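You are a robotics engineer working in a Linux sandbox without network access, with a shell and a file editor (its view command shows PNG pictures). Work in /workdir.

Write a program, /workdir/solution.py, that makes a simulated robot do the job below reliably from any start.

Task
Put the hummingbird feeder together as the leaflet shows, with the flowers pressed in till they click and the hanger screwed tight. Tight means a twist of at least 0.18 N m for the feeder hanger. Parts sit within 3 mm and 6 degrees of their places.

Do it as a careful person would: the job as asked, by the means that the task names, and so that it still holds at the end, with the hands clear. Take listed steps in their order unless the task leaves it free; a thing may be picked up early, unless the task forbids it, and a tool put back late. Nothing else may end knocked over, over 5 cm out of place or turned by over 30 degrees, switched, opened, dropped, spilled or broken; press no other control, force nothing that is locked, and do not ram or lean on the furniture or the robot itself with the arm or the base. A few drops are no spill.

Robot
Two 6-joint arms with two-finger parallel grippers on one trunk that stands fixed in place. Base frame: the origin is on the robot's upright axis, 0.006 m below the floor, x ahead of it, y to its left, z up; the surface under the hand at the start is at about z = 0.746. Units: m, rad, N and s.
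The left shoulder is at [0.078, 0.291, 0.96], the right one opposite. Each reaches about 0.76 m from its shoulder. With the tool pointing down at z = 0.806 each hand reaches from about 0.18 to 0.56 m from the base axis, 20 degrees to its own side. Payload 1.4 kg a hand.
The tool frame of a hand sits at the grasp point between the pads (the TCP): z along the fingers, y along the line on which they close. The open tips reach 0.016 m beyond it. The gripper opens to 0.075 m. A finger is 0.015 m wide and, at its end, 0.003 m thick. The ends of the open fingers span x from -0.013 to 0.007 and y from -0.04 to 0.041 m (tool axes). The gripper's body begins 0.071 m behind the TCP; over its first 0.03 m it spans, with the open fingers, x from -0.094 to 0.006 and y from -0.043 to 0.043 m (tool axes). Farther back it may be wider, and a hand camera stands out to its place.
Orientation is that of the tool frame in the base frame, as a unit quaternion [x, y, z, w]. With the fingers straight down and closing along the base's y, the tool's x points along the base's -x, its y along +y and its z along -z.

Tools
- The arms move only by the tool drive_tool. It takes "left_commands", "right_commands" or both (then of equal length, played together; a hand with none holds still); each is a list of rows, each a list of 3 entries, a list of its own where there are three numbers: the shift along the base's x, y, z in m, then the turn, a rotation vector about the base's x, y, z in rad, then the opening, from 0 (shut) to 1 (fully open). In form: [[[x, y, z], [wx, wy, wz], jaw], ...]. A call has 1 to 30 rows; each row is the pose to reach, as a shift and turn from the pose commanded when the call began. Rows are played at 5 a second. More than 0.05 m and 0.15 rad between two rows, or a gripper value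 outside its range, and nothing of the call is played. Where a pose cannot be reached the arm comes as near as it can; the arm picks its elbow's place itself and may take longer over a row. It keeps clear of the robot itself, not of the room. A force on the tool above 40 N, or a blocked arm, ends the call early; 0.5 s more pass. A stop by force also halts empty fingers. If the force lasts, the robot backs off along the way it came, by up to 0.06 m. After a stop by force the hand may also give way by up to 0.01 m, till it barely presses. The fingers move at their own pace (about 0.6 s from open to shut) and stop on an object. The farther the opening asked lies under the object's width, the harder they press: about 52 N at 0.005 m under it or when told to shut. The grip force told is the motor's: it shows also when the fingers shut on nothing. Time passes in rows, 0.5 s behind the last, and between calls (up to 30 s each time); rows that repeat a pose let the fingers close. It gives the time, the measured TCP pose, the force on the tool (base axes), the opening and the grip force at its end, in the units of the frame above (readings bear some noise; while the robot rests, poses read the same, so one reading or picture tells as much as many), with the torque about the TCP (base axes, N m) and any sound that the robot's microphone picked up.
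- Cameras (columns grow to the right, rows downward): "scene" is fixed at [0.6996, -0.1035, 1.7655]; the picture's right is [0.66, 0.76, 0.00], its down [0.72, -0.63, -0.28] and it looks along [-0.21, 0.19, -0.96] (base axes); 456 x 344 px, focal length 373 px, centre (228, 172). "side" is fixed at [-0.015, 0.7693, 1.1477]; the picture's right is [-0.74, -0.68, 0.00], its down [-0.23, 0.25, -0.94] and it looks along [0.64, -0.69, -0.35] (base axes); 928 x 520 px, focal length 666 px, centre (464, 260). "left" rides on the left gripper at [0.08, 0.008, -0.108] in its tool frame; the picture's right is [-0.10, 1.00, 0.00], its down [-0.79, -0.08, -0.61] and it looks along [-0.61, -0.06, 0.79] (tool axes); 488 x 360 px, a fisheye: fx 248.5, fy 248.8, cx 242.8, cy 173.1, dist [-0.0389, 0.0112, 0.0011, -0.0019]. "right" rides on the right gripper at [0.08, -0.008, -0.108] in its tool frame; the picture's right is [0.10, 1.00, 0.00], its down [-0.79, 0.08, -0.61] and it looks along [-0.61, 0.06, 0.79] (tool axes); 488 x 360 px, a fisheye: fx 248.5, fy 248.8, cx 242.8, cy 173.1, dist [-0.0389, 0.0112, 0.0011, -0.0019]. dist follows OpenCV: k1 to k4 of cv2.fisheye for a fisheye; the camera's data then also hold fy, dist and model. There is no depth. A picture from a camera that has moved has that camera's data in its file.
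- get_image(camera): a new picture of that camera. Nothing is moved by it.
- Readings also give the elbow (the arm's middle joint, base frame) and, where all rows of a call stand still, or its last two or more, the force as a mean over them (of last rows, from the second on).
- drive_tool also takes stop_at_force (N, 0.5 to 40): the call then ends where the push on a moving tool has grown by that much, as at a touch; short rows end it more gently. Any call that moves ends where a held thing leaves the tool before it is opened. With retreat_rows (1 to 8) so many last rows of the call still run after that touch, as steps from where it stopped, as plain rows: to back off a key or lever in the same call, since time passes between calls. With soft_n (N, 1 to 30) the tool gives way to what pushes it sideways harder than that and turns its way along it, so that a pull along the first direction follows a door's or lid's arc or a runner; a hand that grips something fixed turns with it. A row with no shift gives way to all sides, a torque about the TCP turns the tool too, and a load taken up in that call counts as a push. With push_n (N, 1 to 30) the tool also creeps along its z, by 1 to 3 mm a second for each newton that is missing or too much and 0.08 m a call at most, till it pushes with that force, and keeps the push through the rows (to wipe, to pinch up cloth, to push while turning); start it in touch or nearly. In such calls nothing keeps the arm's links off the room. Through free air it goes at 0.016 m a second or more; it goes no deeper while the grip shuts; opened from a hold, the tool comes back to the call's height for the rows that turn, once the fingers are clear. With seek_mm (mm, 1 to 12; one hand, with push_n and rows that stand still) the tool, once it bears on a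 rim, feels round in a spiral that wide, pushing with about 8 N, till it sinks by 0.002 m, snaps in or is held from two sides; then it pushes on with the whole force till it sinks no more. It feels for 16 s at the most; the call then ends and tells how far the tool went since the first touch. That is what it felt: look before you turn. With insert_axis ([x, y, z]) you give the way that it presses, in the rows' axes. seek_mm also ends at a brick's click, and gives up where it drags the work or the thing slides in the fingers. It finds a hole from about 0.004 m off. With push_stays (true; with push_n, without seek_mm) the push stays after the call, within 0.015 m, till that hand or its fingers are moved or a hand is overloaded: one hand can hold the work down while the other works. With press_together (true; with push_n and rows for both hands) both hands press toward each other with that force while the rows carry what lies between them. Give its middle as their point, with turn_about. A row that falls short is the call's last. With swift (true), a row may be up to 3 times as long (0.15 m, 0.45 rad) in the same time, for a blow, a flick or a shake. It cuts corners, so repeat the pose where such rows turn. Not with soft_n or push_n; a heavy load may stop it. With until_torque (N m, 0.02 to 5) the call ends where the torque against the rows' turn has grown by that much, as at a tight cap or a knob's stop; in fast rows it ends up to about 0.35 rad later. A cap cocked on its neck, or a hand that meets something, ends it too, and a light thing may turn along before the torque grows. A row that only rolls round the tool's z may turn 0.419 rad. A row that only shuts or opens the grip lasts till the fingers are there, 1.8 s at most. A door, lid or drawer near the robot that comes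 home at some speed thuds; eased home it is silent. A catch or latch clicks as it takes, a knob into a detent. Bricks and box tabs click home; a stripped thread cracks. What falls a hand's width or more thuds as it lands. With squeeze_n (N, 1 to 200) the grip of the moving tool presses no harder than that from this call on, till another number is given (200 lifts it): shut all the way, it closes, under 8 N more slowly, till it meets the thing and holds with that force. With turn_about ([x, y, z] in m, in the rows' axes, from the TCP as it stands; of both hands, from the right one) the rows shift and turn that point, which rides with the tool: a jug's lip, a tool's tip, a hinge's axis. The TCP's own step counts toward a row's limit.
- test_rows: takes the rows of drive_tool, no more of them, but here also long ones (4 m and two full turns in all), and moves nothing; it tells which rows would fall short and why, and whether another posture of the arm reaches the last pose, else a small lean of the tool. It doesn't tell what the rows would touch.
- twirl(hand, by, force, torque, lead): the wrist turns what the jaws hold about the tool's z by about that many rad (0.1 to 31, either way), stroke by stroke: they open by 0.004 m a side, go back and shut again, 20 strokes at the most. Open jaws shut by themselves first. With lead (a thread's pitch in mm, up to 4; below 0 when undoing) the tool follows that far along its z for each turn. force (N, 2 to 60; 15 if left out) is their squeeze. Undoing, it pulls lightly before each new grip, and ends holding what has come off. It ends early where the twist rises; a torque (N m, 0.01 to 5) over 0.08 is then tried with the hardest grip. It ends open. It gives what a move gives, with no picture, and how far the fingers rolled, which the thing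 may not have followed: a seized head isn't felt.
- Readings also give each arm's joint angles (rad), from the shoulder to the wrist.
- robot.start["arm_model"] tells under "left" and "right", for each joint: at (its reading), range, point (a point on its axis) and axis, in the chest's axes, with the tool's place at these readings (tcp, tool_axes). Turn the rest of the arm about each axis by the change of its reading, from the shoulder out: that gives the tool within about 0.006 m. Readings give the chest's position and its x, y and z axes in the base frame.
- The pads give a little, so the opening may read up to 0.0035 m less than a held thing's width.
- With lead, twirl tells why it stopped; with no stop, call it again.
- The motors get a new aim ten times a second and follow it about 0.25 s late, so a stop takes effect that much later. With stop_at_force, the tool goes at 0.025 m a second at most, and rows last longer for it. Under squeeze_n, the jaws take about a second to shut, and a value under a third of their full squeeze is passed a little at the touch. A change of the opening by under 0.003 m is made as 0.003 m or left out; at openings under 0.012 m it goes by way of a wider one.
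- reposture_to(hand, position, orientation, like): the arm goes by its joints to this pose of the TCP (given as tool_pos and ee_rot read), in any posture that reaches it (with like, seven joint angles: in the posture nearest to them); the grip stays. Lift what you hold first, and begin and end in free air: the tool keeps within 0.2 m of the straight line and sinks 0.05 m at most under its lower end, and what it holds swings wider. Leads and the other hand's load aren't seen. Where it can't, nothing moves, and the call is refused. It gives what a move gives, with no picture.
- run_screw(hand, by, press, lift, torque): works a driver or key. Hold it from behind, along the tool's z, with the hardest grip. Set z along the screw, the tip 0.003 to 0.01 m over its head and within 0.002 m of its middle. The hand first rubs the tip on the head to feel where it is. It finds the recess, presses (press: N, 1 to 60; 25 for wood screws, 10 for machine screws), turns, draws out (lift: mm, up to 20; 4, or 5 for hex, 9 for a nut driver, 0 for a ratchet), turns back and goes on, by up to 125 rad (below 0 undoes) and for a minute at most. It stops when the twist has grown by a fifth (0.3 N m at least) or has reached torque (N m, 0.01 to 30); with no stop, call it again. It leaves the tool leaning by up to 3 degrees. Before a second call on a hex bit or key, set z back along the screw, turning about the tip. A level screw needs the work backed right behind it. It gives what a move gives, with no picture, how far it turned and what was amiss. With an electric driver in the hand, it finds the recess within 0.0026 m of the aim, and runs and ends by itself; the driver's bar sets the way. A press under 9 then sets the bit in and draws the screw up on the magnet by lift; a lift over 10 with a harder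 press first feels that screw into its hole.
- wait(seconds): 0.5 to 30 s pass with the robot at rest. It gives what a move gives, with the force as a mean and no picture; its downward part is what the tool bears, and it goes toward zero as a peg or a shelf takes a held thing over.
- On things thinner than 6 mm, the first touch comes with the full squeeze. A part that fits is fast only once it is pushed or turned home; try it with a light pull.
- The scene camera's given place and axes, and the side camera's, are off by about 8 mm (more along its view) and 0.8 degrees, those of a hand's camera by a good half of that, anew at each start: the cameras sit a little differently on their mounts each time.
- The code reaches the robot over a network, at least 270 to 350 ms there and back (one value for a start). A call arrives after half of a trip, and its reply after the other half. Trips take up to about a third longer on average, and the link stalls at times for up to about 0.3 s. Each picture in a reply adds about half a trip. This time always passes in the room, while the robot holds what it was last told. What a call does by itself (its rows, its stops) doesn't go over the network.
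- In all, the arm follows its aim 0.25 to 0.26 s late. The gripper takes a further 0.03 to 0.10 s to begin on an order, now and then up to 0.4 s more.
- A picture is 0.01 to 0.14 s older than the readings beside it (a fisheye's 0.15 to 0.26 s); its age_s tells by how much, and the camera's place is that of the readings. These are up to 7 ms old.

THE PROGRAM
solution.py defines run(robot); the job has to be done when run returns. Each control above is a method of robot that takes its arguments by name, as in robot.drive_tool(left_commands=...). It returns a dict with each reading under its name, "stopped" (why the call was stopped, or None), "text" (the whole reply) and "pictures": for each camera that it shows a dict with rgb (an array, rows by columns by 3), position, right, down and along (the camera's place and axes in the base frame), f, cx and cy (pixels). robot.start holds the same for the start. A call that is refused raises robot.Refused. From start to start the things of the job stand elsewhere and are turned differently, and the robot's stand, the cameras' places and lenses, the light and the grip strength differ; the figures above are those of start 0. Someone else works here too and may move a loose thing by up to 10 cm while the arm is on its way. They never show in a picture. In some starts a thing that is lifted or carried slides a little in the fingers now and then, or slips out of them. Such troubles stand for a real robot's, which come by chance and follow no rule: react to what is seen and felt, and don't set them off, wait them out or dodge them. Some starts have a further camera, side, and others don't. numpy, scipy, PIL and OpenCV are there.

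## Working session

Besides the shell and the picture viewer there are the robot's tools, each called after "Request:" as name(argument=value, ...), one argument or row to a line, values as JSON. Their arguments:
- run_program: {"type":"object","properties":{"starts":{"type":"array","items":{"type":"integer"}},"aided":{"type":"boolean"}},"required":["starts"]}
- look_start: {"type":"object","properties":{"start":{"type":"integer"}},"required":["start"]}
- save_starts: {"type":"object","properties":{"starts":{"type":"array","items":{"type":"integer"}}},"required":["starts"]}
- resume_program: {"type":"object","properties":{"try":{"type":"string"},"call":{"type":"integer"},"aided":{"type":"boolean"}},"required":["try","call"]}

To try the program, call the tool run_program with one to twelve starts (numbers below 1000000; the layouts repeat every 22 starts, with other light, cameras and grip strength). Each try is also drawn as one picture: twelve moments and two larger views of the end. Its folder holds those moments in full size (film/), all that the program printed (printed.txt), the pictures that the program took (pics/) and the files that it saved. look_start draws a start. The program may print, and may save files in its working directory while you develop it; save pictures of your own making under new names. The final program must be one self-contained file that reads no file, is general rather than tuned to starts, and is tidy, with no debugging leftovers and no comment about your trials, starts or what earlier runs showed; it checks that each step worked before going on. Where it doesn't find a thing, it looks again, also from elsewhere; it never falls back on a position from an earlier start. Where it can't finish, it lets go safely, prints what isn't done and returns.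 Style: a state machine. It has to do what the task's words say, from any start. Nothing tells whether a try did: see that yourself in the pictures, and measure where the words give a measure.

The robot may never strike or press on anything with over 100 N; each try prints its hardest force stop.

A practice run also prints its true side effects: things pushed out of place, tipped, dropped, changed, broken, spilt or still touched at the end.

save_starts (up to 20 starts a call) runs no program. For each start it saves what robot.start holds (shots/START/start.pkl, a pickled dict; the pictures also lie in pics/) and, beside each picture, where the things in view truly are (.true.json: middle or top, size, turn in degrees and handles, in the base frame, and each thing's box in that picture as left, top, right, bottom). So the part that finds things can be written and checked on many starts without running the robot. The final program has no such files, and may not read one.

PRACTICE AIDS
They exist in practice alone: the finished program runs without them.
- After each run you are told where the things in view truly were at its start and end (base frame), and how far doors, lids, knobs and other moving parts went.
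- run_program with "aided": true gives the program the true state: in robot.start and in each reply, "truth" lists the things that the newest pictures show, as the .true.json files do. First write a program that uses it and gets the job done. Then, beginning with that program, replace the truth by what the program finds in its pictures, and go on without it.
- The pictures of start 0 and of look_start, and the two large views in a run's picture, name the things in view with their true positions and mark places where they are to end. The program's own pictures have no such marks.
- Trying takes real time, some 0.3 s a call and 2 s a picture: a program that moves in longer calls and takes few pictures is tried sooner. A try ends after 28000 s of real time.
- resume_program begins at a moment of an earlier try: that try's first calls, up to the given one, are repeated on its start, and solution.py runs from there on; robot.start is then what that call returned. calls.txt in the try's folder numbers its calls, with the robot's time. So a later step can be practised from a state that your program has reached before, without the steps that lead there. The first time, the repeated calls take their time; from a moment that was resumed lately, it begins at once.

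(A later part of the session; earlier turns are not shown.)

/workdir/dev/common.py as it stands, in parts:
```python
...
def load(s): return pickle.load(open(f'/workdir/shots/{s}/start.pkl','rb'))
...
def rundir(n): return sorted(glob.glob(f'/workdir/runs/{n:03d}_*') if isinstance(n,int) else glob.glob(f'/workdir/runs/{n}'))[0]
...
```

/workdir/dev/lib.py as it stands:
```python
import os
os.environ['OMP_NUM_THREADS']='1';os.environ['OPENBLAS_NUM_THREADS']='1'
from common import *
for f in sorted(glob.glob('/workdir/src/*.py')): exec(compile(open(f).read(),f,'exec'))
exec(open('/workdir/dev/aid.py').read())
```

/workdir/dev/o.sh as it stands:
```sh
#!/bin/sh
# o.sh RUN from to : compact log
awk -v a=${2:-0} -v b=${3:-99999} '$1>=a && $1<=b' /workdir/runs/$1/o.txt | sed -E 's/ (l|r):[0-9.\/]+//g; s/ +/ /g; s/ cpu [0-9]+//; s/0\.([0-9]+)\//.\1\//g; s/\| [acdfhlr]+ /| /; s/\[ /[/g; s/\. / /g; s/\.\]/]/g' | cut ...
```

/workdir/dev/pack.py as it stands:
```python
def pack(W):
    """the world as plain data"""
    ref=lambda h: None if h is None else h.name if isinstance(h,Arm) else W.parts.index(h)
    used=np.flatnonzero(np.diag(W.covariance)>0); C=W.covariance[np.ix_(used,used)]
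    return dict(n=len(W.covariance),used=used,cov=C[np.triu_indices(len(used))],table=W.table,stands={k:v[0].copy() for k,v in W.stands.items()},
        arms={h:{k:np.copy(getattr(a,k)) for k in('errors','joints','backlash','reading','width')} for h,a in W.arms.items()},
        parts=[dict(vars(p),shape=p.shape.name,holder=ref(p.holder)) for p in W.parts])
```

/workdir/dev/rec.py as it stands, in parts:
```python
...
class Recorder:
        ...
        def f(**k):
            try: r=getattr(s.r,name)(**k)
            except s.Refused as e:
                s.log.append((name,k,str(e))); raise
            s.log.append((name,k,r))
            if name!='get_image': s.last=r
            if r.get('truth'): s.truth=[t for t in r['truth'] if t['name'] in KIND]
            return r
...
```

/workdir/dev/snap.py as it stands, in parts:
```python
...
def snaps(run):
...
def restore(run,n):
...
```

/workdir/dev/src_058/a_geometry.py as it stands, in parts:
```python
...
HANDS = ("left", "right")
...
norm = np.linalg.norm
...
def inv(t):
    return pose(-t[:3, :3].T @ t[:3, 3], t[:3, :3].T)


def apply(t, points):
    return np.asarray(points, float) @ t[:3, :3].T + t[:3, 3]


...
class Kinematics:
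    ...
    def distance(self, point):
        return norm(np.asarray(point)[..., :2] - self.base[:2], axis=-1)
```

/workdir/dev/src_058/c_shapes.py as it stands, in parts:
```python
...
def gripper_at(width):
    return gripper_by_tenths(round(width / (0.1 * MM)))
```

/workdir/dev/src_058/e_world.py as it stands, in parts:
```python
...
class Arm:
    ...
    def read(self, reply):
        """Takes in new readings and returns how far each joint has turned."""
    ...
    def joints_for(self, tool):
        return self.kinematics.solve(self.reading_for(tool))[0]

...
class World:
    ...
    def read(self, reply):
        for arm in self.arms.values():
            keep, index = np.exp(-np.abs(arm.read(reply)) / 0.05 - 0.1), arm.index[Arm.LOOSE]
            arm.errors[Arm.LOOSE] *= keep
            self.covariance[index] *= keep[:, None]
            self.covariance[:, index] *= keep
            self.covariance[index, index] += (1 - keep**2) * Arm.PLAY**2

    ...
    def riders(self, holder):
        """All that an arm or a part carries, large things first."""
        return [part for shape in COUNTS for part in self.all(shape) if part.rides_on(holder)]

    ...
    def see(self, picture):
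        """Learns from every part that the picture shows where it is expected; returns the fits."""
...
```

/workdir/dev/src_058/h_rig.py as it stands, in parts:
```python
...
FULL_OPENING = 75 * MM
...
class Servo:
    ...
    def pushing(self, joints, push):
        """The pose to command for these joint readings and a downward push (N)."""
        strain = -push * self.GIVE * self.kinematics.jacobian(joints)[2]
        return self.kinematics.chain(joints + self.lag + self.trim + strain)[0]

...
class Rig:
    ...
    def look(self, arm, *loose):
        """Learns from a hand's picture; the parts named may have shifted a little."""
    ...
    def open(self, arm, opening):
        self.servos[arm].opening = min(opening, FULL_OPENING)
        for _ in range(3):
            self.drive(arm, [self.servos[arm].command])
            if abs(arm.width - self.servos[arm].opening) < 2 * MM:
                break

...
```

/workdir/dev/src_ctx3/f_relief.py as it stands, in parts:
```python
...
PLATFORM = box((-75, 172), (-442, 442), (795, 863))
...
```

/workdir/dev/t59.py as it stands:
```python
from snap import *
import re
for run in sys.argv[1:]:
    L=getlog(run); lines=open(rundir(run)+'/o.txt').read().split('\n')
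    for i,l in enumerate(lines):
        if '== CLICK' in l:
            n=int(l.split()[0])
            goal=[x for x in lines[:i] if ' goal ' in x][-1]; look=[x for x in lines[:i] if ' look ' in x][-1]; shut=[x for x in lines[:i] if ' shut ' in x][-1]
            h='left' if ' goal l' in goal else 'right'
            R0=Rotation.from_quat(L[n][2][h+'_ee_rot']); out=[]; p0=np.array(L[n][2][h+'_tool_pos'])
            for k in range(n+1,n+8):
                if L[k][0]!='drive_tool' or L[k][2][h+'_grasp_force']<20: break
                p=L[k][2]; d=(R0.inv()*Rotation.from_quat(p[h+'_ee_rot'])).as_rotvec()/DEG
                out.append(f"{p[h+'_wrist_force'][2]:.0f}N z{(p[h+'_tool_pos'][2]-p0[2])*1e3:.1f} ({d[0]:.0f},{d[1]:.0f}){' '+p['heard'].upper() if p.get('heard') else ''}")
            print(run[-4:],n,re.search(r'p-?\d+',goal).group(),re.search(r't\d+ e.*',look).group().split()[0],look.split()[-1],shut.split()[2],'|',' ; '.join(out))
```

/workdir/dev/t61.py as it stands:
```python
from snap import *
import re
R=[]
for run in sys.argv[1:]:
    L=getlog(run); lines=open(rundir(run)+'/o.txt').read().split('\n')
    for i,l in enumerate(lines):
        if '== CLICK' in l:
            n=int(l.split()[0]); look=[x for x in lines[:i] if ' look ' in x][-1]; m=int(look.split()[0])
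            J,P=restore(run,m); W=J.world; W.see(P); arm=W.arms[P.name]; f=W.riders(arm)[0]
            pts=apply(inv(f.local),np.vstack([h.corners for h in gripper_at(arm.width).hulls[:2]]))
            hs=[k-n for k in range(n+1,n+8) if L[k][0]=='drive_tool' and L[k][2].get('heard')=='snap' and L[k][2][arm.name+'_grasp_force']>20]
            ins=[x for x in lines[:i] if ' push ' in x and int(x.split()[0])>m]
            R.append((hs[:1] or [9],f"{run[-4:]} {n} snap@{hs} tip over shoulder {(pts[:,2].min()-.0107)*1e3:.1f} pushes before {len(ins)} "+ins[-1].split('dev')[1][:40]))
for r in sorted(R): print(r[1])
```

Request:
run_program(
  starts=[8046,8047,8048,8049,8050,8051,8052,8053,8054,8055,8056,8057],
  aided=true,
)

```text
start 8046: the program ran to its end; ended at 938 s after 482 calls; force stops 0; side effects: none; picture: runs/058_start8046/film.png
truly, at the start (base frame, m): feeder dish middle [0.487, 0.082, 0.776], turned 23.0 degrees; feeder cover middle [0.515, 0.315, 0.751], turned 15.0 degrees; ant guard middle [0.581, -0.082, 0.743], turned 104.0 degrees; feeder flower middle [0.377, -0.167, 0.747], turned 53.0 degrees; feeder flower middle [0.459, -0.239, 0.744], turned -67.0 degrees; feeder flower middle [0.313, -0.227, 0.747], turned 6.0 degrees; feeder flower middle [0.68, -0.274, 0.747], turned 143.0 degrees; feeder flower middle [0.649, -0.06, 0.747], turned -1.0 degrees; feeder hanger middle [0.566, -0.24, 0.745], turned 31.0 degrees
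truly, at the end (base frame, m): feeder dish middle [0.377, 0.032, 0.776], turned -23.0 degrees; feeder cover middle [0.377, 0.031, 0.774], turned -73.0 degrees; ant guard middle [0.377, 0.032, 0.797], turned 104.0 degrees; feeder flower middle [0.392, 0.074, 0.77], turned 65.0 degrees; feeder flower middle [0.341, 0.059, 0.77], turned -3.0 degrees; feeder flower middle [0.34, 0.006, 0.77], turned 4.0 degrees; feeder flower middle [0.39, -0.012, 0.77], turned -159.0 degrees; feeder flower middle [0.422, 0.03, 0.77], turned 28.0 degrees; feeder hanger middle [0.377, 0.032, 0.842], turned -10.0 degrees
insert: the feeder is not where it was
The feeder is put together.

start 8047: the program ran to its end; ended at 802 s after 422 calls; force stops 0; side effects: none; picture: runs/058_start8047/film.png
truly, at the start (base frame, m): feeder dish middle [0.563, 0.186, 0.783], turned -30.0 degrees; feeder cover middle [0.419, 0.447, 0.758], turned -113.0 degrees; ant guard middle [0.622, -0.023, 0.751], turned -77.0 degrees; feeder flower middle [0.407, 0.056, 0.754], turned 144.0 degrees; feeder flower middle [0.398, 0.171, 0.754], turned 140.0 degrees; feeder flower middle [0.376, 0.268, 0.754], turned -106.0 degrees; feeder flower middle [0.299, 0.199, 0.754], turned -27.0 degrees; feeder flower middle [0.638, -0.242, 0.754], turned 25.0 degrees; feeder hanger middle [0.445, -0.184, 0.752], turned 126.0 degrees
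truly, at the end (base frame, m): feeder dish middle [0.307, -0.051, 0.783], turned -98.0 degrees; feeder cover middle [0.307, -0.051, 0.781], turned 158.0 degrees; ant guard middle [0.307, -0.051, 0.805], turned -72.0 degrees; feeder flower middle [0.35, -0.04, 0.777], turned 154.0 degrees; feeder flower middle [0.278, -0.086, 0.777], turned 59.0 degrees; feeder flower middle [0.33, -0.089, 0.777], turned 175.0 degrees; feeder flower middle [0.31, -0.006, 0.777], turned -47.0 degrees; feeder flower middle [0.265, -0.034, 0.777], turned 83.0 degrees; feeder hanger middle [0.307, -0.051, 0.849], turned -142.0 degrees
approach: the flower cannot be seen from here
The feeder is put together.

start 8048: the program ran to its end; ended at 997 s after 515 calls; force stops 0; side effects: none; picture: runs/058_start8048/film.png
truly, at the start (base frame, m): feeder dish middle [0.574, 0.061, 0.775], turned 177.0 degrees; feeder cover middle [0.557, 0.329, 0.75], turned 72.0 degrees; ant guard middle [0.63, -0.232, 0.742], turned -109.0 degrees; feeder flower middle [0.536, -0.264, 0.746], turned 139.0 degrees; feeder flower middle [0.404, -0.255, 0.746], turned 161.0 degrees; feeder flower middle [0.593, -0.303, 0.746], turned 15.0 degrees; feeder flower middle [0.489, -0.115, 0.746], turned 118.0 degrees; feeder flower middle [0.346, 0.037, 0.746], turned -130.0 degrees; feeder hanger middle [0.369, -0.351, 0.744], turned -66.0 degrees
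truly, at the end (base frame, m): feeder dish middle [0.299, -0.122, 0.775], turned -96.0 degrees; feeder cover middle [0.3, -0.123, 0.773], turned 139.0 degrees; ant guard middle [0.299, -0.123, 0.796], turned 38.0 degrees; feeder flower middle [0.31, -0.166, 0.769], turned -174.0 degrees; feeder flower middle [0.266, -0.093, 0.769], turned -65.0 degrees; feeder flower middle [0.317, -0.081, 0.769], turned 115.0 degrees; feeder flower middle [0.344, -0.126, 0.769], turned -111.0 degrees; feeder flower middle [0.261, -0.146, 0.769], turned -81.0 degrees; feeder hanger middle [0.299, -0.122, 0.841], turned 86.0 degrees
approach: the flower is not where it was
The feeder is put together.

start 8049: the program ran to its end; ended at 833 s after 430 calls; force stops 0; side effects: none; picture: runs/058_start8049/film.png
truly, at the start (base frame, m): feeder dish middle [0.603, -0.033, 0.787], turned -104.0 degrees; feeder cover middle [0.5, 0.343, 0.762], turned -65.0 degrees; ant guard middle [0.383, -0.265, 0.755], turned 103.0 degrees; feeder flower middle [0.574, 0.163, 0.758], turned -14.0 degrees; feeder flower middle [0.567, 0.209, 0.758], turned -1.0 degrees; feeder flower middle [0.271, -0.124, 0.758], turned 162.0 degrees; feeder flower middle [0.369, -0.141, 0.758], turned 112.0 degrees; feeder flower middle [0.395, 0.181, 0.758], turned 174.0 degrees; feeder hanger middle [0.607, -0.263, 0.756], turned 26.0 degrees
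truly, at the end (base frame, m): feeder dish middle [0.318, 0.061, 0.787], turned -93.0 degrees; feeder cover middle [0.318, 0.061, 0.785], turned -129.0 degrees; ant guard middle [0.318, 0.06, 0.809], turned 145.0 degrees; feeder flower middle [0.362, 0.072, 0.781], turned -17.0 degrees; feeder flower middle [0.32, 0.106, 0.781], turned -48.0 degrees; feeder flower middle [0.343, 0.023, 0.781], turned 173.0 degrees; feeder flower middle [0.29, 0.026, 0.781], turned 123.0 degrees; feeder flower middle [0.276, 0.077, 0.781], turned 134.0 degrees; feeder hanger middle [0.318, 0.061, 0.853], turned -149.0 degrees
The feeder is put together.

start 8050: the program ran to its end; ended at 981 s after 488 calls; force stops 0; side effects: none; picture: runs/058_start8050/film.png
truly, at the start (base frame, m): feeder dish middle [0.421, -0.169, 0.789], turned -43.0 degrees; feeder cover middle [0.713, -0.215, 0.764], turned -164.0 degrees; ant guard middle [0.533, -0.269, 0.756], turned -146.0 degrees; feeder flower middle [0.45, -0.382, 0.76], turned 110.0 degrees; feeder flower middle [0.261, -0.339, 0.76], turned 77.0 degrees; feeder flower middle [0.287, -0.244, 0.76], turned 178.0 degrees; feeder flower middle [0.527, -0.499, 0.76], turned 16.0 degrees; feeder flower middle [0.32, -0.376, 0.76], turned -62.0 degrees; feeder hanger middle [0.173, -0.428, 0.757], turned -165.0 degrees
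truly, at the end (base frame, m): feeder dish middle [0.412, -0.182, 0.789], turned -51.0 degrees; feeder cover middle [0.412, -0.182, 0.787], turned 178.0 degrees; ant guard middle [0.412, -0.182, 0.81], turned -137.0 degrees; feeder flower middle [0.367, -0.18, 0.783], turned 131.0 degrees; feeder flower middle [0.447, -0.21, 0.783], turned 157.0 degrees; feeder flower middle [0.45, -0.157, 0.783], turned 123.0 degrees; feeder flower middle [0.397, -0.224, 0.783], turned 83.0 degrees; feeder flower middle [0.4, -0.139, 0.783], turned -97.0 degrees; feeder hanger middle [0.412, -0.182, 0.855], turned 24.0 degrees
insert: stopped in row 7 (right hand): the held thing left the tool; the commanded pose is now the measured one
The feeder is put together.

start 8051: the program ran to its end; ended at 847 s after 447 calls; force stops 0; side effects: none; picture: runs/058_start8051/film.png
truly, at the start (base frame, m): feeder dish middle [0.468, 0.117, 0.78], turned -115.0 degrees; feeder cover middle [0.599, 0.413, 0.755], turned 0.0 degrees; ant guard middle [0.637, 0.166, 0.748], turned 71.0 degrees; feeder flower middle [0.482, -0.19, 0.751], turned -94.0 degrees; feeder flower middle [0.304, 0.077, 0.751], turned -52.0 degrees; feeder flower middle [0.657, 0.086, 0.751], turned -156.0 degrees; feeder flower middle [0.515, -0.079, 0.751], turned -4.0 degrees; feeder flower middle [0.36, -0.209, 0.751], turned -129.0 degrees; feeder hanger middle [0.476, -0.312, 0.749], turned -120.0 degrees
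truly, at the end (base frame, m): feeder dish middle [0.329, -0.073, 0.78], turned -159.0 degrees; feeder cover middle [0.329, -0.073, 0.778], turned -75.0 degrees; ant guard middle [0.329, -0.073, 0.802], turned 12.0 degrees; feeder flower middle [0.291, -0.098, 0.775], turned -65.0 degrees; feeder flower middle [0.374, -0.075, 0.775], turned -76.0 degrees; feeder flower middle [0.294, -0.045, 0.775], turned -163.0 degrees; feeder flower middle [0.341, -0.117, 0.775], turned 28.0 degrees; feeder flower middle [0.345, -0.031, 0.775], turned -110.0 degrees; feeder hanger middle [0.329, -0.073, 0.847], turned -1.0 degrees
approach: the flower is not where it was
The feeder is put together.

start 8052: the program ran to its end; ended at 899 s after 465 calls; force stops 0; side effects: none; picture: runs/058_start8052/film.png
truly, at the start (base frame, m): feeder dish middle [0.564, 0.196, 0.782], turned 179.0 degrees; feeder cover middle [0.413, 0.407, 0.757], turned -171.0 degrees; ant guard middle [0.691, 0.015, 0.749], turned 79.0 degrees; feeder flower middle [0.54, 0.05, 0.753], turned 109.0 degrees; feeder flower middle [0.574, -0.005, 0.753], turned 52.0 degrees; feeder flower middle [0.377, -0.046, 0.753], turned -145.0 degrees; feeder flower middle [0.529, -0.257, 0.753], turned 62.0 degrees; feeder flower middle [0.404, -0.225, 0.753], turned -165.0 degrees; feeder hanger middle [0.384, 0.131, 0.751], turned 11.0 degrees
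truly, at the end (base frame, m): feeder dish middle [0.322, 0.586, 0.782], turned -147.0 degrees; feeder cover middle [0.323, 0.586, 0.78], turned -165.0 degrees; ant guard middle [0.323, 0.585, 0.803], turned 123.0 degrees; feeder flower middle [0.351, 0.621, 0.776], turned 158.0 degrees; feeder flower middle [0.32, 0.541, 0.776], turned 131.0 degrees; feeder flower middle [0.298, 0.624, 0.776], turned 33.0 degrees; feeder flower middle [0.365, 0.57, 0.776], turned -173.0 degrees; feeder flower middle [0.279, 0.574, 0.776], turned -72.0 degrees; feeder hanger middle [0.322, 0.586, 0.848], turned -174.0 degrees
The feeder is put together.

start 8053: the program ran to its end; ended at 1002 s after 517 calls; force stops 0; side effects: none; picture: runs/058_start8053/film.png
truly, at the start (base frame, m): feeder dish middle [0.477, 0.077, 0.784], turned -88.0 degrees; feeder cover middle [0.49, 0.303, 0.759], turned -60.0 degrees; ant guard middle [0.425, -0.314, 0.751], turned -163.0 degrees; feeder flower middle [0.697, -0.206, 0.755], turned -32.0 degrees; feeder flower middle [0.57, -0.054, 0.755], turned -128.0 degrees; feeder flower middle [0.645, -0.03, 0.755], turned 26.0 degrees; feeder flower middle [0.65, -0.097, 0.755], turned 143.0 degrees; feeder flower middle [0.384, -0.239, 0.755], turned -129.0 degrees; feeder hanger middle [0.405, -0.104, 0.753], turned -45.0 degrees
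truly, at the end (base frame, m): feeder dish middle [0.33, 0.034, 0.784], turned -127.0 degrees; feeder cover middle [0.329, 0.034, 0.782], turned -110.0 degrees; ant guard middle [0.33, 0.034, 0.805], turned -129.0 degrees; feeder flower middle [0.284, 0.036, 0.778], turned 4.0 degrees; feeder flower middle [0.367, 0.059, 0.778], turned -108.0 degrees; feeder flower middle [0.317, 0.078, 0.778], turned 50.0 degrees; feeder flower middle [0.365, 0.006, 0.778], turned 125.0 degrees; feeder flower middle [0.314, -0.008, 0.778], turned -108.0 degrees; feeder hanger middle [0.33, 0.034, 0.85], turned 71.0 degrees
insert: the feeder is not where it was
approach: no way to take up the flower
The feeder is put together.

start 8054: the program ran to its end; ended at 924 s after 449 calls; force stops 0; side effects: none; picture: runs/058_start8054/film.png
truly, at the start (base frame, m): feeder dish middle [0.49, -0.049, 0.784], turned 84.0 degrees; feeder cover middle [0.557, 0.22, 0.759], turned -96.0 degrees; ant guard middle [0.575, -0.434, 0.752], turned 156.0 degrees; feeder flower middle [0.518, -0.185, 0.755], turned -112.0 degrees; feeder flower middle [0.433, -0.416, 0.755], turned 87.0 degrees; feeder flower middle [0.744, -0.135, 0.755], turned -86.0 degrees; feeder flower middle [0.361, -0.205, 0.755], turned -26.0 degrees; feeder flower middle [0.746, -0.068, 0.755], turned -141.0 degrees; feeder hanger middle [0.598, -0.282, 0.753], turned -10.0 degrees
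truly, at the end (base frame, m): feeder dish middle [0.338, -0.046, 0.784], turned 79.0 degrees; feeder cover middle [0.338, -0.047, 0.782], turned -150.0 degrees; ant guard middle [0.338, -0.047, 0.806], turned -165.0 degrees; feeder flower middle [0.299, -0.069, 0.779], turned 3.0 degrees; feeder flower middle [0.347, -0.091, 0.779], turned -124.0 degrees; feeder flower middle [0.305, -0.016, 0.779], turned -109.0 degrees; feeder flower middle [0.357, -0.006, 0.779], turned -16.0 degrees; feeder flower middle [0.383, -0.052, 0.779], turned 129.0 degrees; feeder hanger middle [0.338, -0.046, 0.851], turned 13.0 degrees
approach: the flower is not where it was
set_down: stopped in row 13 (right hand): the held thing left the tool; the commanded pose is now the measured one
The feeder is put together.

start 8055: the program ran to its end; ended at 1055 s after 540 calls; force stops 0; side effects: none; picture: runs/058_start8055/film.png
truly, at the start (base frame, m): feeder dish middle [0.613, 0.114, 0.787], turned -156.0 degrees; feeder cover middle [0.552, 0.355, 0.762], turned 151.0 degrees; ant guard middle [0.456, -0.103, 0.754], turned -103.0 degrees; feeder flower middle [0.576, -0.043, 0.758], turned 48.0 degrees; feeder flower middle [0.469, -0.222, 0.758], turned -140.0 degrees; feeder flower middle [0.403, 0.128, 0.758], turned 46.0 degrees; feeder flower middle [0.371, 0.061, 0.758], turned -66.0 degrees; feeder flower middle [0.453, 0.062, 0.758], turned -76.0 degrees; feeder hanger middle [0.664, -0.259, 0.756], turned -120.0 degrees
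truly, at the end (base frame, m): feeder dish middle [0.29, -0.075, 0.787], turned 96.0 degrees; feeder cover middle [0.29, -0.074, 0.785], turned 23.0 degrees; ant guard middle [0.289, -0.075, 0.808], turned -151.0 degrees; feeder flower middle [0.246, -0.064, 0.781], turned 7.0 degrees; feeder flower middle [0.266, -0.113, 0.781], turned 151.0 degrees; feeder flower middle [0.285, -0.03, 0.781], turned -48.0 degrees; feeder flower middle [0.319, -0.108, 0.781], turned -129.0 degrees; feeder flower middle [0.331, -0.057, 0.781], turned -170.0 degrees; feeder hanger middle [0.29, -0.075, 0.853], turned 30.0 degrees
insert: stopped in row 4 (right hand): the held thing left the tool; the commanded pose is now the measured one
The feeder is put together.

start 8056: the program ran to its end; ended at 859 s after 467 calls; force stops 0; side effects: none; picture: runs/058_start8056/film.png
truly, at the start (base frame, m): feeder dish middle [0.503, 0.139, 0.78], turned 176.0 degrees; feeder cover middle [0.398, 0.366, 0.755], turned 119.0 degrees; ant guard middle [0.538, -0.024, 0.748], turned -143.0 degrees; feeder flower middle [0.484, -0.281, 0.751], turned 119.0 degrees; feeder flower middle [0.529, -0.145, 0.751], turned 102.0 degrees; feeder flower middle [0.647, -0.262, 0.751], turned 119.0 degrees; feeder flower middle [0.726, -0.092, 0.751], turned -6.0 degrees; feeder flower middle [0.34, -0.072, 0.751], turned -45.0 degrees; feeder hanger middle [0.419, -0.05, 0.749], turned -31.0 degrees
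truly, at the end (base frame, m): feeder dish middle [0.313, 0.075, 0.78], turned 112.0 degrees; feeder cover middle [0.313, 0.075, 0.778], turned 25.0 degrees; ant guard middle [0.313, 0.075, 0.802], turned -145.0 degrees; feeder flower middle [0.269, 0.084, 0.774], turned 114.0 degrees; feeder flower middle [0.291, 0.036, 0.774], turned 117.0 degrees; feeder flower middle [0.354, 0.094, 0.774], turned 158.0 degrees; feeder flower middle [0.308, 0.12, 0.774], turned 5.0 degrees; feeder flower middle [0.343, 0.042, 0.774], turned -62.0 degrees; feeder hanger middle [0.313, 0.075, 0.846], turned 50.0 degrees
The feeder is put together.

start 8057: the program ran to its end; ended at 795 s after 423 calls; force stops 0; side effects: none; picture: runs/058_start8057/film.png
truly, at the start (base frame, m): feeder dish middle [0.54, 0.209, 0.785], turned 91.0 degrees; feeder cover middle [0.536, 0.422, 0.76], turned 70.0 degrees; ant guard middle [0.51, -0.017, 0.753], turned -32.0 degrees; feeder flower middle [0.291, 0.061, 0.756], turned -15.0 degrees; feeder flower middle [0.515, 0.057, 0.756], turned -159.0 degrees; feeder flower middle [0.471, -0.207, 0.756], turned 160.0 degrees; feeder flower middle [0.361, 0.158, 0.756], turned 158.0 degrees; feeder flower middle [0.372, -0.144, 0.756], turned 105.0 degrees; feeder hanger middle [0.378, -0.253, 0.754], turned -38.0 degrees
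truly, at the end (base frame, m): feeder dish middle [0.332, 0.354, 0.785], turned 89.0 degrees; feeder cover middle [0.332, 0.354, 0.783], turned 50.0 degrees; ant guard middle [0.332, 0.354, 0.806], turned -5.0 degrees; feeder flower middle [0.374, 0.338, 0.779], turned 42.0 degrees; feeder flower middle [0.308, 0.392, 0.779], turned -148.0 degrees; feeder flower middle [0.329, 0.309, 0.779], turned -115.0 degrees; feeder flower middle [0.361, 0.389, 0.779], turned -161.0 degrees; feeder flower middle [0.289, 0.343, 0.779], turned 159.0 degrees; feeder hanger middle [0.332, 0.354, 0.851], turned -5.0 degrees
insert: the feeder is not where it was
The feeder is put together.
```

```bash
cd /workdir/dev && cat > t63.py <<'E'
from snap import *
import glob
for d in sorted(glob.glob(f'/workdir/runs/{sys.argv[1]}_*')):
    run=os.path.basename(d); L=pickle.load(open(d+'/log.pkl','rb')); txt=open(d+'/o.txt').read(); lines=txt.split('\n')
    by={int(l.split()[0]):l for l in lines if ' push ' in l}
    snd=[f"{p['heard']}@{by[i].split()[2] if i in by else '-'}" for i,(n,k,p) in enumerate(L) if isinstance(p,dict) and p.get('heard')]
    F=max(norm(p[h+'_wrist_force']) for n,k,p in L if n=='drive_tool' for h in HANDS)
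    print(run[-4:],' '.join(snd),'| regrips',txt.count('== REGRIP'),'bumps',txt.count('BUMP'),f'maxF {F:.0f}')
    for l in lines:
        if 'feeder is not where' in l or 'feeder has shifted' in l:
            n=int(l.split()[0]); c=[(i,t['centre'][:2]) for i in range(max(n-14,0),n+1) for t in L[i][2].get('truth',[]) if t['name']=='feeder dish' and L[i][0]=='get_image']
            print('   ',n,c[0],c[-1])
E
python3 t63.py 058
```

```text
8046 snap@7 snap@11 snap@7 snap@11 snap@11 | regrips 1 bumps 0 maxF 27
    64 (50, [0.317, 0.022]) (64, [0.382, 0.037])
8047 snap@11 snap@11 snap@11 snap@7 snap@7 | regrips 2 bumps 0 maxF 26
8048 snap@7 snap@11 snap@11 snap@15 snap@7 | regrips 2 bumps 0 maxF 26
8049 snap@11 snap@11 snap@11 snap@7 snap@7 | regrips 1 bumps 0 maxF 29
8050 snap@11 snap@11 snap@11 snap@11 snap@11 | regrips 0 bumps 0 maxF 28
8051 snap@11 snap@11 snap@15 snap@7 snap@7 | regrips 1 bumps 0 maxF 27
8052 snap@7 snap@7 snap@7 snap@11 snap@11 | regrips 1 bumps 0 maxF 26
8053 snap@7 snap@11 snap@11 snap@7 snap@7 | regrips 3 bumps 0 maxF 28
    63 (50, [0.274, 0.101]) (63, [0.274, 0.101])
8054 snap@11 snap@11 snap@7 snap@7 snap@11 | regrips 0 bumps 0 maxF 26
8055 snap@11 snap@7 snap@11 snap@11 snap@7 | regrips 2 bumps 0 maxF 26
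8056 snap@7 snap@7 snap@7 snap@11 snap@11 | regrips 3 bumps 0 maxF 28
8057 snap@7 snap@7 snap@11 snap@7 snap@11 | regrips 2 bumps 0 maxF 27
    64 (50, [0.353, 0.314]) (64, [0.344, 0.367])
```

```bash
cd /workdir/dev && for s in 8056 8053; do echo "#### $s"; ./o.sh 058_start$s | grep -B14 "== REGRIP" | grep -vE "== (VERIFY|RELEASE)" | cut -c1-90 | sed -E 's/ M [-0-9.]+//' ; done | head -90; sed -i "s/== CLICK/== PRESS/; s/if '== PRESS' in l:/if '== PRESS' in l and ' shut ' not in lines[i-1]:/" t61.py t59.py
```

```text
#### 8056
117 goal r [273 63 787] y60 p20 t-0 r0 g20 c0.1 INSERT
117 == INSERT flower t 213
119 adopt? hanger 0.67 [420 -57 747] 102
119 scout right l80 d80 c80 F77 a85 h66 f84 | miss [272 65 809] t1 e[1 -4 -1] T1
121 look l82 d76 c84 F75 a91 h69 f83 | [270 63 788] t1 e[1 -4 -1] T1
123 look l82 d78 c83 F80 a92 h72 f85 | [272 63 788] t1 e[1 -4 -1] T1
126 push 0 dev [0.0 0.6 0.3] F [0 -0 -0]
127 push 0 dev [0.3 0.1 -0.6] F [0 -0 0]
128 push 0 dev [0.2 0.6 1.0] F [0 0 2]
128 == PRESS flower t 233
129 push 0 dev [0.1 0.6 1.0] F [-0 0 2]
132 look l82 d77 c82 F77 a86 h70 f83 | [274 63 775] t1 e[1 -5 -1] T0
132 == REGRIP flower t 238
--
205 look d77 l74 c91 f95 f89 f86 F68 | [348 110 789] t0 e[2 -3 -2] T2
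207 look d79 l75 c92 f95 f90 f88 F63 | [348 110 789] t0 e[2 -3 -2] T2
209 push 0 dev [0.9 1.6 2.1] F [-1 0 1]
210 push 2 dev [-0.7 -0.6 -2.3] F [2 2 -0]
211 push 0 dev [-0.8 -1.4 -1.2] F [-1 -1 0]
212 push 0 dev [-0.2 0.3 0.8] F [0 -1 -0]
212 == PRESS flower t 361
213 push 7 dev [-0.7 -0.7 -1.3] F [-1 -1 8]
214 push 11 dev [0.7 -2.4 -2.3] F [-2 -0 10]
215 push 15 dev [-0.6 -1.8 -3.1] F [1 0 15]
216 push 0 dev [0.7 1.3 2.8] F [-0 -0 -1]
219 look d84 l73 c86 f95 f87 f88 F84 | [347 109 775] t1 e[2 -5 -1] T0
219 == REGRIP flower t 371
--
278 == CARRY flower t 477
278 goal l [293 107 787] y-45 p20 t0 r0 g20 c0.1 INSERT
278 == INSERT flower t 477
280 scout left l82 d74 c85 r73 F68 f82 f80 h62 | miss [293 106 809] t1 e[1 -5 -1] T2
282 look l81 d69 c84 F76 f81 f79 h50 | [293 107 790] t1 e[2 -5 -0] T1
284 look l82 d70 c79 F75 f85 f79 h57 | [292 107 789] t0 e[1 -6 -0] T0
286 push 0 dev [0.6 0.1 0.8] F [1 1 -0]
287 push 0 dev [-0.2 0.2 1.1] F [1 -0 0]
288 push 0 dev [0.6 -0.4 1.3] F [0 0 2]
288 == PRESS flower t 493
289 push 0 dev [0.6 -0.4 1.3] F [0 0 2]
292 look l81 d74 c89 r64 F84 f87 f85 f74 f86 h63 | [293 107 775] t1 e[2 -4 -1] T0
292 == REGRIP flower t 498
#### 8053
207 adopt? hanger 0.69 [408 -102 749] 102
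207 scout right d69 l84 c82 r76 f92 F81 f90 a97 h66 | miss [373 25 812] t1 e[2 3 -2] T1
209 look d62 l82 c85 r86 f90 F81 f93 h67 | [370 26 791] t0 e[2 3 -2] T2
212 look d65 l82 c88 r84 f89 F81 f91 h68 | [371 25 791] t0 e[2 3 -2] T2
215 push 0 dev [0.1 1.1 1.8] F [-1 -0 0]
216 push 2 dev [-3.9 -3.6 -4.6] F [0 -0 -0]
217 push 0 dev [-1.7 -1.8 -1.6] F [-0 -1 -0]
218 push 0 dev [-0.3 1.1 1.3] F [-0 -0 1]
218 == PRESS flower t 425
219 push 7 dev [-1.5 1.1 -0.4] F [-0 -1 7]
220 push 0 dev [1.1 0.3 1.3] F [-1 0 3]
223 look d68 l91 c87 r82 f92 F89 f92 h66 | [369 25 777] t0 e[1 4 -2] T0
223 == REGRIP flower t 431
--
253 == INSERT flower t 481
255 scout right d71 l74 c85 f93 F82 f87 | miss [313 90 814] t0 e[2 5 -2] T2
257 look d69 l73 c80 f94 F81 f89 | [313 88 792] t0 e[2 4 -2] T1
259 look d70 l74 c81 f92 F78 f88 | [313 88 791] t0 e[2 4 -2] T1
263 push 0 dev [1.5 1.0 3.7] F [-1 -1 0]
264 push 2 dev [-1.5 -3.0 -2.4] F [-0 1 0]
265 push 0 dev [-1.9 -3.7 -1.3] F [-1 -0 1]
266 push 0 dev [1.3 0.7 2.3] F [0 -0 -0]
266 == PRESS flower t 525
267 push 7 dev [-0.9 0.6 0.8] F [0 0 5]
268 push 0 dev [0.2 1.7 2.4] F [0 -0 1]
271 look d71 l74 c89 f93 f92 F86 | [315 82 777] t0 e[0 3 -2] T0
271 == REGRIP flower t 532
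--
304 goal r [288 35 789] y60 p40 t-0 r0 g16 c2.6 INSERT
304 == INSERT flower t 585
306 scout right l75 d72 c72 F65 f87 f86 f57 | miss [288 35 814] t1 e[2 3 -1] T1
308 look l76 d65 c66 F79 f88 f75 | [288 36 792] t1 e[2 3 -2] T1
311 look l77 d64 c68 F63 f87 f81 | [287 33 790] t1 e[2 3 -1] T2
315 push 0 dev [1.6 2.5 4.7] F [0 -0 1]
316 push 2 dev [-3.4 -5.3 -3.2] F [1 1 -1]
317 push 0 dev [-1.8 -2.1 -1.6] F [-1 -1 1]
318 push 0 dev [1.1 0.4 2.1] F [1 1 1]
318 == PRESS flower t 609
319 push 0 dev [0.2 0.9 2.1] F [-0 -0 2]
322 look l78 d72 c69 f86 F89 f82 f75 | [285 33 777] t1 e[1 2 -2] T0
322 == REGRIP flower t 614
```

```bash
cd /workdir/dev && cat > t64.py <<'E'
from snap import *
import glob
R=[]
for run in ['055_start8040']+[os.path.basename(d) for d in sorted(glob.glob('/workdir/runs/058_*'))]:
    L=snaps(run)[1]; lines=open(rundir(run)+'/o.txt').read().split('\n')
    for i,l in enumerate(lines):
        if ('== PRESS' in l or '== CLICK' in l) and ' shut ' not in lines[i-1]:
            n=int(l.split()[0]); look=[x for x in lines[:i] if ' look ' in x][-1]; m=int(look.split()[0])
            J,P=restore(run,m); W=J.world; W.see(P); arm=W.arms[P.name]; f=W.riders(arm)[0]
            tip=apply(inv(f.local),np.vstack([h.corners for h in gripper_at(arm.width).hulls[:2]]))[:,2].min()-.0107
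            W.read(L[n][2]); j=arm.joints_for(arm.tool)
            D=[[PLATFORM.distance(apply(J.servos[arm].pushing(j,push),gripper_at(w).points)).min()*1e3 for push in (0,7,11,15)] for w in (FULL_OPENING,arm.width)]
            k=i+1; ps=[]
            while ' push ' in lines[k]: ps.append(lines[k].split()[2]+('s' if 'snap' in lines[k] else '')); k+=1
            if D[0][3]<22 or 's' not in ps[-1]: print(run[-4:],n,np.round(D).astype(int).tolist(),ps,f'tip {tip*1e3:.1f}')
            R.append(tip)
print(np.mean(R),np.std(R),np.min(R))
E
python3 t64.py; grep -n "PLATFORM =" -B2 -A3 ../src/*.py; cat ../src/f_relief.py | sed -n 1,52p
```

```text
8040 92 [[67, 54, 46, 38], [67, 54, 46, 38]] ['0', '7', '11s', '0'] tip 1.9
8040 125 [[56, 50, 46, 42], [56, 50, 46, 42]] ['0', '7', '11s', '0'] tip -0.6
8040 153 [[14, 1, -5, -9], [14, 1, -5, -9]] ['0', '7s', '0'] tip 1.1
8040 196 [[20, 0, -11, -22], [20, 0, -11, -22]] ['0', '7', '11'] tip -1.9
8040 235 [[10, 4, 2, -3], [10, 4, 2, -3]] ['0', '7', '11s', '0'] tip 0.8
8040 273 [[123, 117, 114, 110], [128, 124, 121, 118]] ['0', '7s', '0'] tip 0.8
8046 245 [[177, 169, 164, 157], [177, 169, 164, 158]] ['7', '11', '15', '0'] tip -1.7
8047 101 [[14, 6, 3, -1], [14, 6, 3, -1]] ['0'] tip 2.6
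8047 237 [[12, 1, -5, -12], [19, 7, 0, -6]] ['0'] tip -1.7
8048 107 [[37, 23, 16, 8], [37, 23, 16, 8]] ['7s', '0s'] tip 1.4
8048 147 [[46, 32, 24, 16], [46, 32, 24, 16]] ['7', '11s', '0s'] tip 4.4
8048 180 [[0, -5, -9, -12], [0, -5, -9, -12]] ['0'] tip 1.8
8048 233 [[15, 2, -6, -12], [15, 2, -6, -12]] ['0'] tip 0.6
8048 301 [[34, 24, 17, 10], [34, 26, 18, 10]] ['7s', '0s'] tip 2.3
8049 135 [[39, 30, 24, 19], [39, 30, 24, 19]] ['7', '11s', '0s'] tip 1.8
8049 166 [[10, 5, 2, 0], [10, 5, 2, 0]] ['0'] tip 1.7
8049 208 [[20, 15, 11, 7], [20, 15, 11, 7]] ['7s', '0s'] tip 2.3
8049 236 [[40, 30, 25, 19], [40, 30, 25, 19]] ['7s', '0s'] tip 1.8
8051 101 [[33, 23, 17, 11], [33, 23, 17, 11]] ['7', '11s', '0s'] tip 1.7
8051 164 [[4, 0, -4, -9], [4, 0, -4, -9]] ['0'] tip 2.5
8051 263 [[45, 32, 25, 19], [45, 32, 25, 19]] ['7s', '0s'] tip 2.6
8052 100 [[7, -12, -23, -31], [7, -12, -23, -31]] ['0'] tip 1.1
8053 152 [[36, 28, 23, 19], [36, 28, 23, 19]] ['7s', '0s'] tip 2.9
8053 218 [[35, 20, 11, 2], [35, 20, 11, 2]] ['7', '0'] tip 0.3
8053 266 [[36, 19, 9, 0], [36, 19, 9, 0]] ['7', '0'] tip -2.0
8053 318 [[11, -5, -14, -23], [11, -5, -14, -23]] ['0'] tip 1.2
8054 134 [[26, 19, 14, 10], [26, 19, 14, 10]] ['7', '11s', '0s'] tip 1.8
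8054 214 [[32, 25, 21, 16], [32, 25, 21, 16]] ['7s', '0s'] tip 2.5
8055 104 [[12, 4, -1, -5], [12, 4, -1, -5]] ['0'] tip 3.1
8055 232 [[12, -1, -5, -6], [12, -1, -5, -6]] ['0'] tip 0.7
8056 128 [[14, 7, 4, 0], [14, 7, 4, 0]] ['0'] tip 1.7
8056 212 [[97, 92, 88, 84], [97, 92, 88, 84]] ['7', '11', '15', '0'] tip 0.5
8056 288 [[6, -1, -2, -8], [6, -1, -2, -8]] ['0'] tip 1.7
8057 185 [[5, 0, -3, -5], [5, 0, -3, -5]] ['0'] tip 2.1
8057 252 [[8, 2, -2, -4], [8, 2, -2, -4]] ['0'] tip 0.3
0.0015104552289880355 0.0012598757589643646 -0.0020192600204326037
../src/e_world.py-2-# What is known about the arms, the cameras and the parts (one Kalman filter)
../src/e_world.py-3-# ---------------------------------------------------------------------------
../src/e_world.py:4:PLATFORM = Hull(box((-75, 172), (-442, 442), (795, 863)))       # the arms stand on it
../src/e_world.py-5-
../src/e_world.py-6-
../src/e_world.py-7-def under_platform(points):
# ---------------------------------------------------------------------------
# Free room over the table
# ---------------------------------------------------------------------------
class Relief:
    """Height map of all that is in the way; every outline has a sloping margin."""

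    CELL, CORNER, CELLS, SLOPE = 2 * MM, np.array([-0.6, -1.2]), (900, 1200), 6

    def __init__(self, world, margin, *without):
        self.table, self.margin = world.table, margin
        self.heights = np.full(self.CELLS, world.table, np.float32)
        for point, inward in world.walls():
            xs, ys = (np.float32((self.CORNER[i] + np.arange(self.CELLS[i]) * self.CELL - point[i]) * inward[i])
                      for i in (0, 1))
            np.maximum(self.heights, 100 * (xs[:, None] + ys + 0.022 + margin) + world.table, out=self.heights)
        self.add(PLATFORM.corners, slope=100)
        for arm in world.arms.values():
            self.add(circle(55, 1000, 12, arm.kinematics.base / MM))
        for part in world.parts:
            if part not in without and not any(map(part.rides_on, [*without, *world.arms.values()])):
                for corners in part.shape.solids:
                    self.add(apply(world.pose(part), corners), 40 if part.shape is LEAFLET else self.SLOPE)

    def cell(self, xy):
        return np.clip(np.rint((xy - self.CORNER) / self.CELL).astype(int), 0, np.array(self.CELLS) - 1)

    def add(self, corners, slope=SLOPE):
        """Adds a convex solid and all that lies under it."""
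        hull = Hull(np.vstack([corners, corners * [1, 1, 0]]))
        roofs, walls = hull.planes[hull.planes[:, 2] > 0.3], hull.planes[np.abs(hull.planes[:, 2]) < 1e-4]
        top = corners[:, 2].max()
        wide = self.margin + max(top - self.table, 0) / slope
        low, high = self.cell(corners[:, :2].min(0) - wide), self.cell(corners[:, :2].max(0) + wide) + 1
        xy = np.moveaxis(np.mgrid[low[0]:high[0], low[1]:high[1]], 0, -1) * self.CELL + self.CORNER
        roof = (-(xy @ roofs[:, :2].T + roofs[:, 3] - self.margin) / roofs[:, 2]).min(-1, initial=top)
        outside = np.maximum((xy @ walls[:, :2].T + walls[:, 3]).max(-1) - self.margin, 0)
        patch = self.heights[low[0]:high[0], low[1]:high[1]]
        patch[:] = np.maximum(patch, roof - slope * outside)

    def room(self, places):
        """How far each place is from the nearest thing."""
        cells = self.cell(places)
        free = (self.heights < self.table + 1 * MM).astype(np.uint8)
        return cv2.distanceTransform(free, cv2.DIST_L2, 5)[cells[:, 0], cells[:, 1]] * self.CELL

    def clearance(self, poses, points):
        """The least height of the points over the relief, for each of (N, 4, 4) poses."""
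        points = points @ poses[:, :3, :3].transpose(0, 2, 1) + poses[:, None, :3, 3]
        cells = self.cell(points[..., :2])
        return (points[..., 2] - self.heights[cells[..., 0], cells[..., 1]]).min(1)
```

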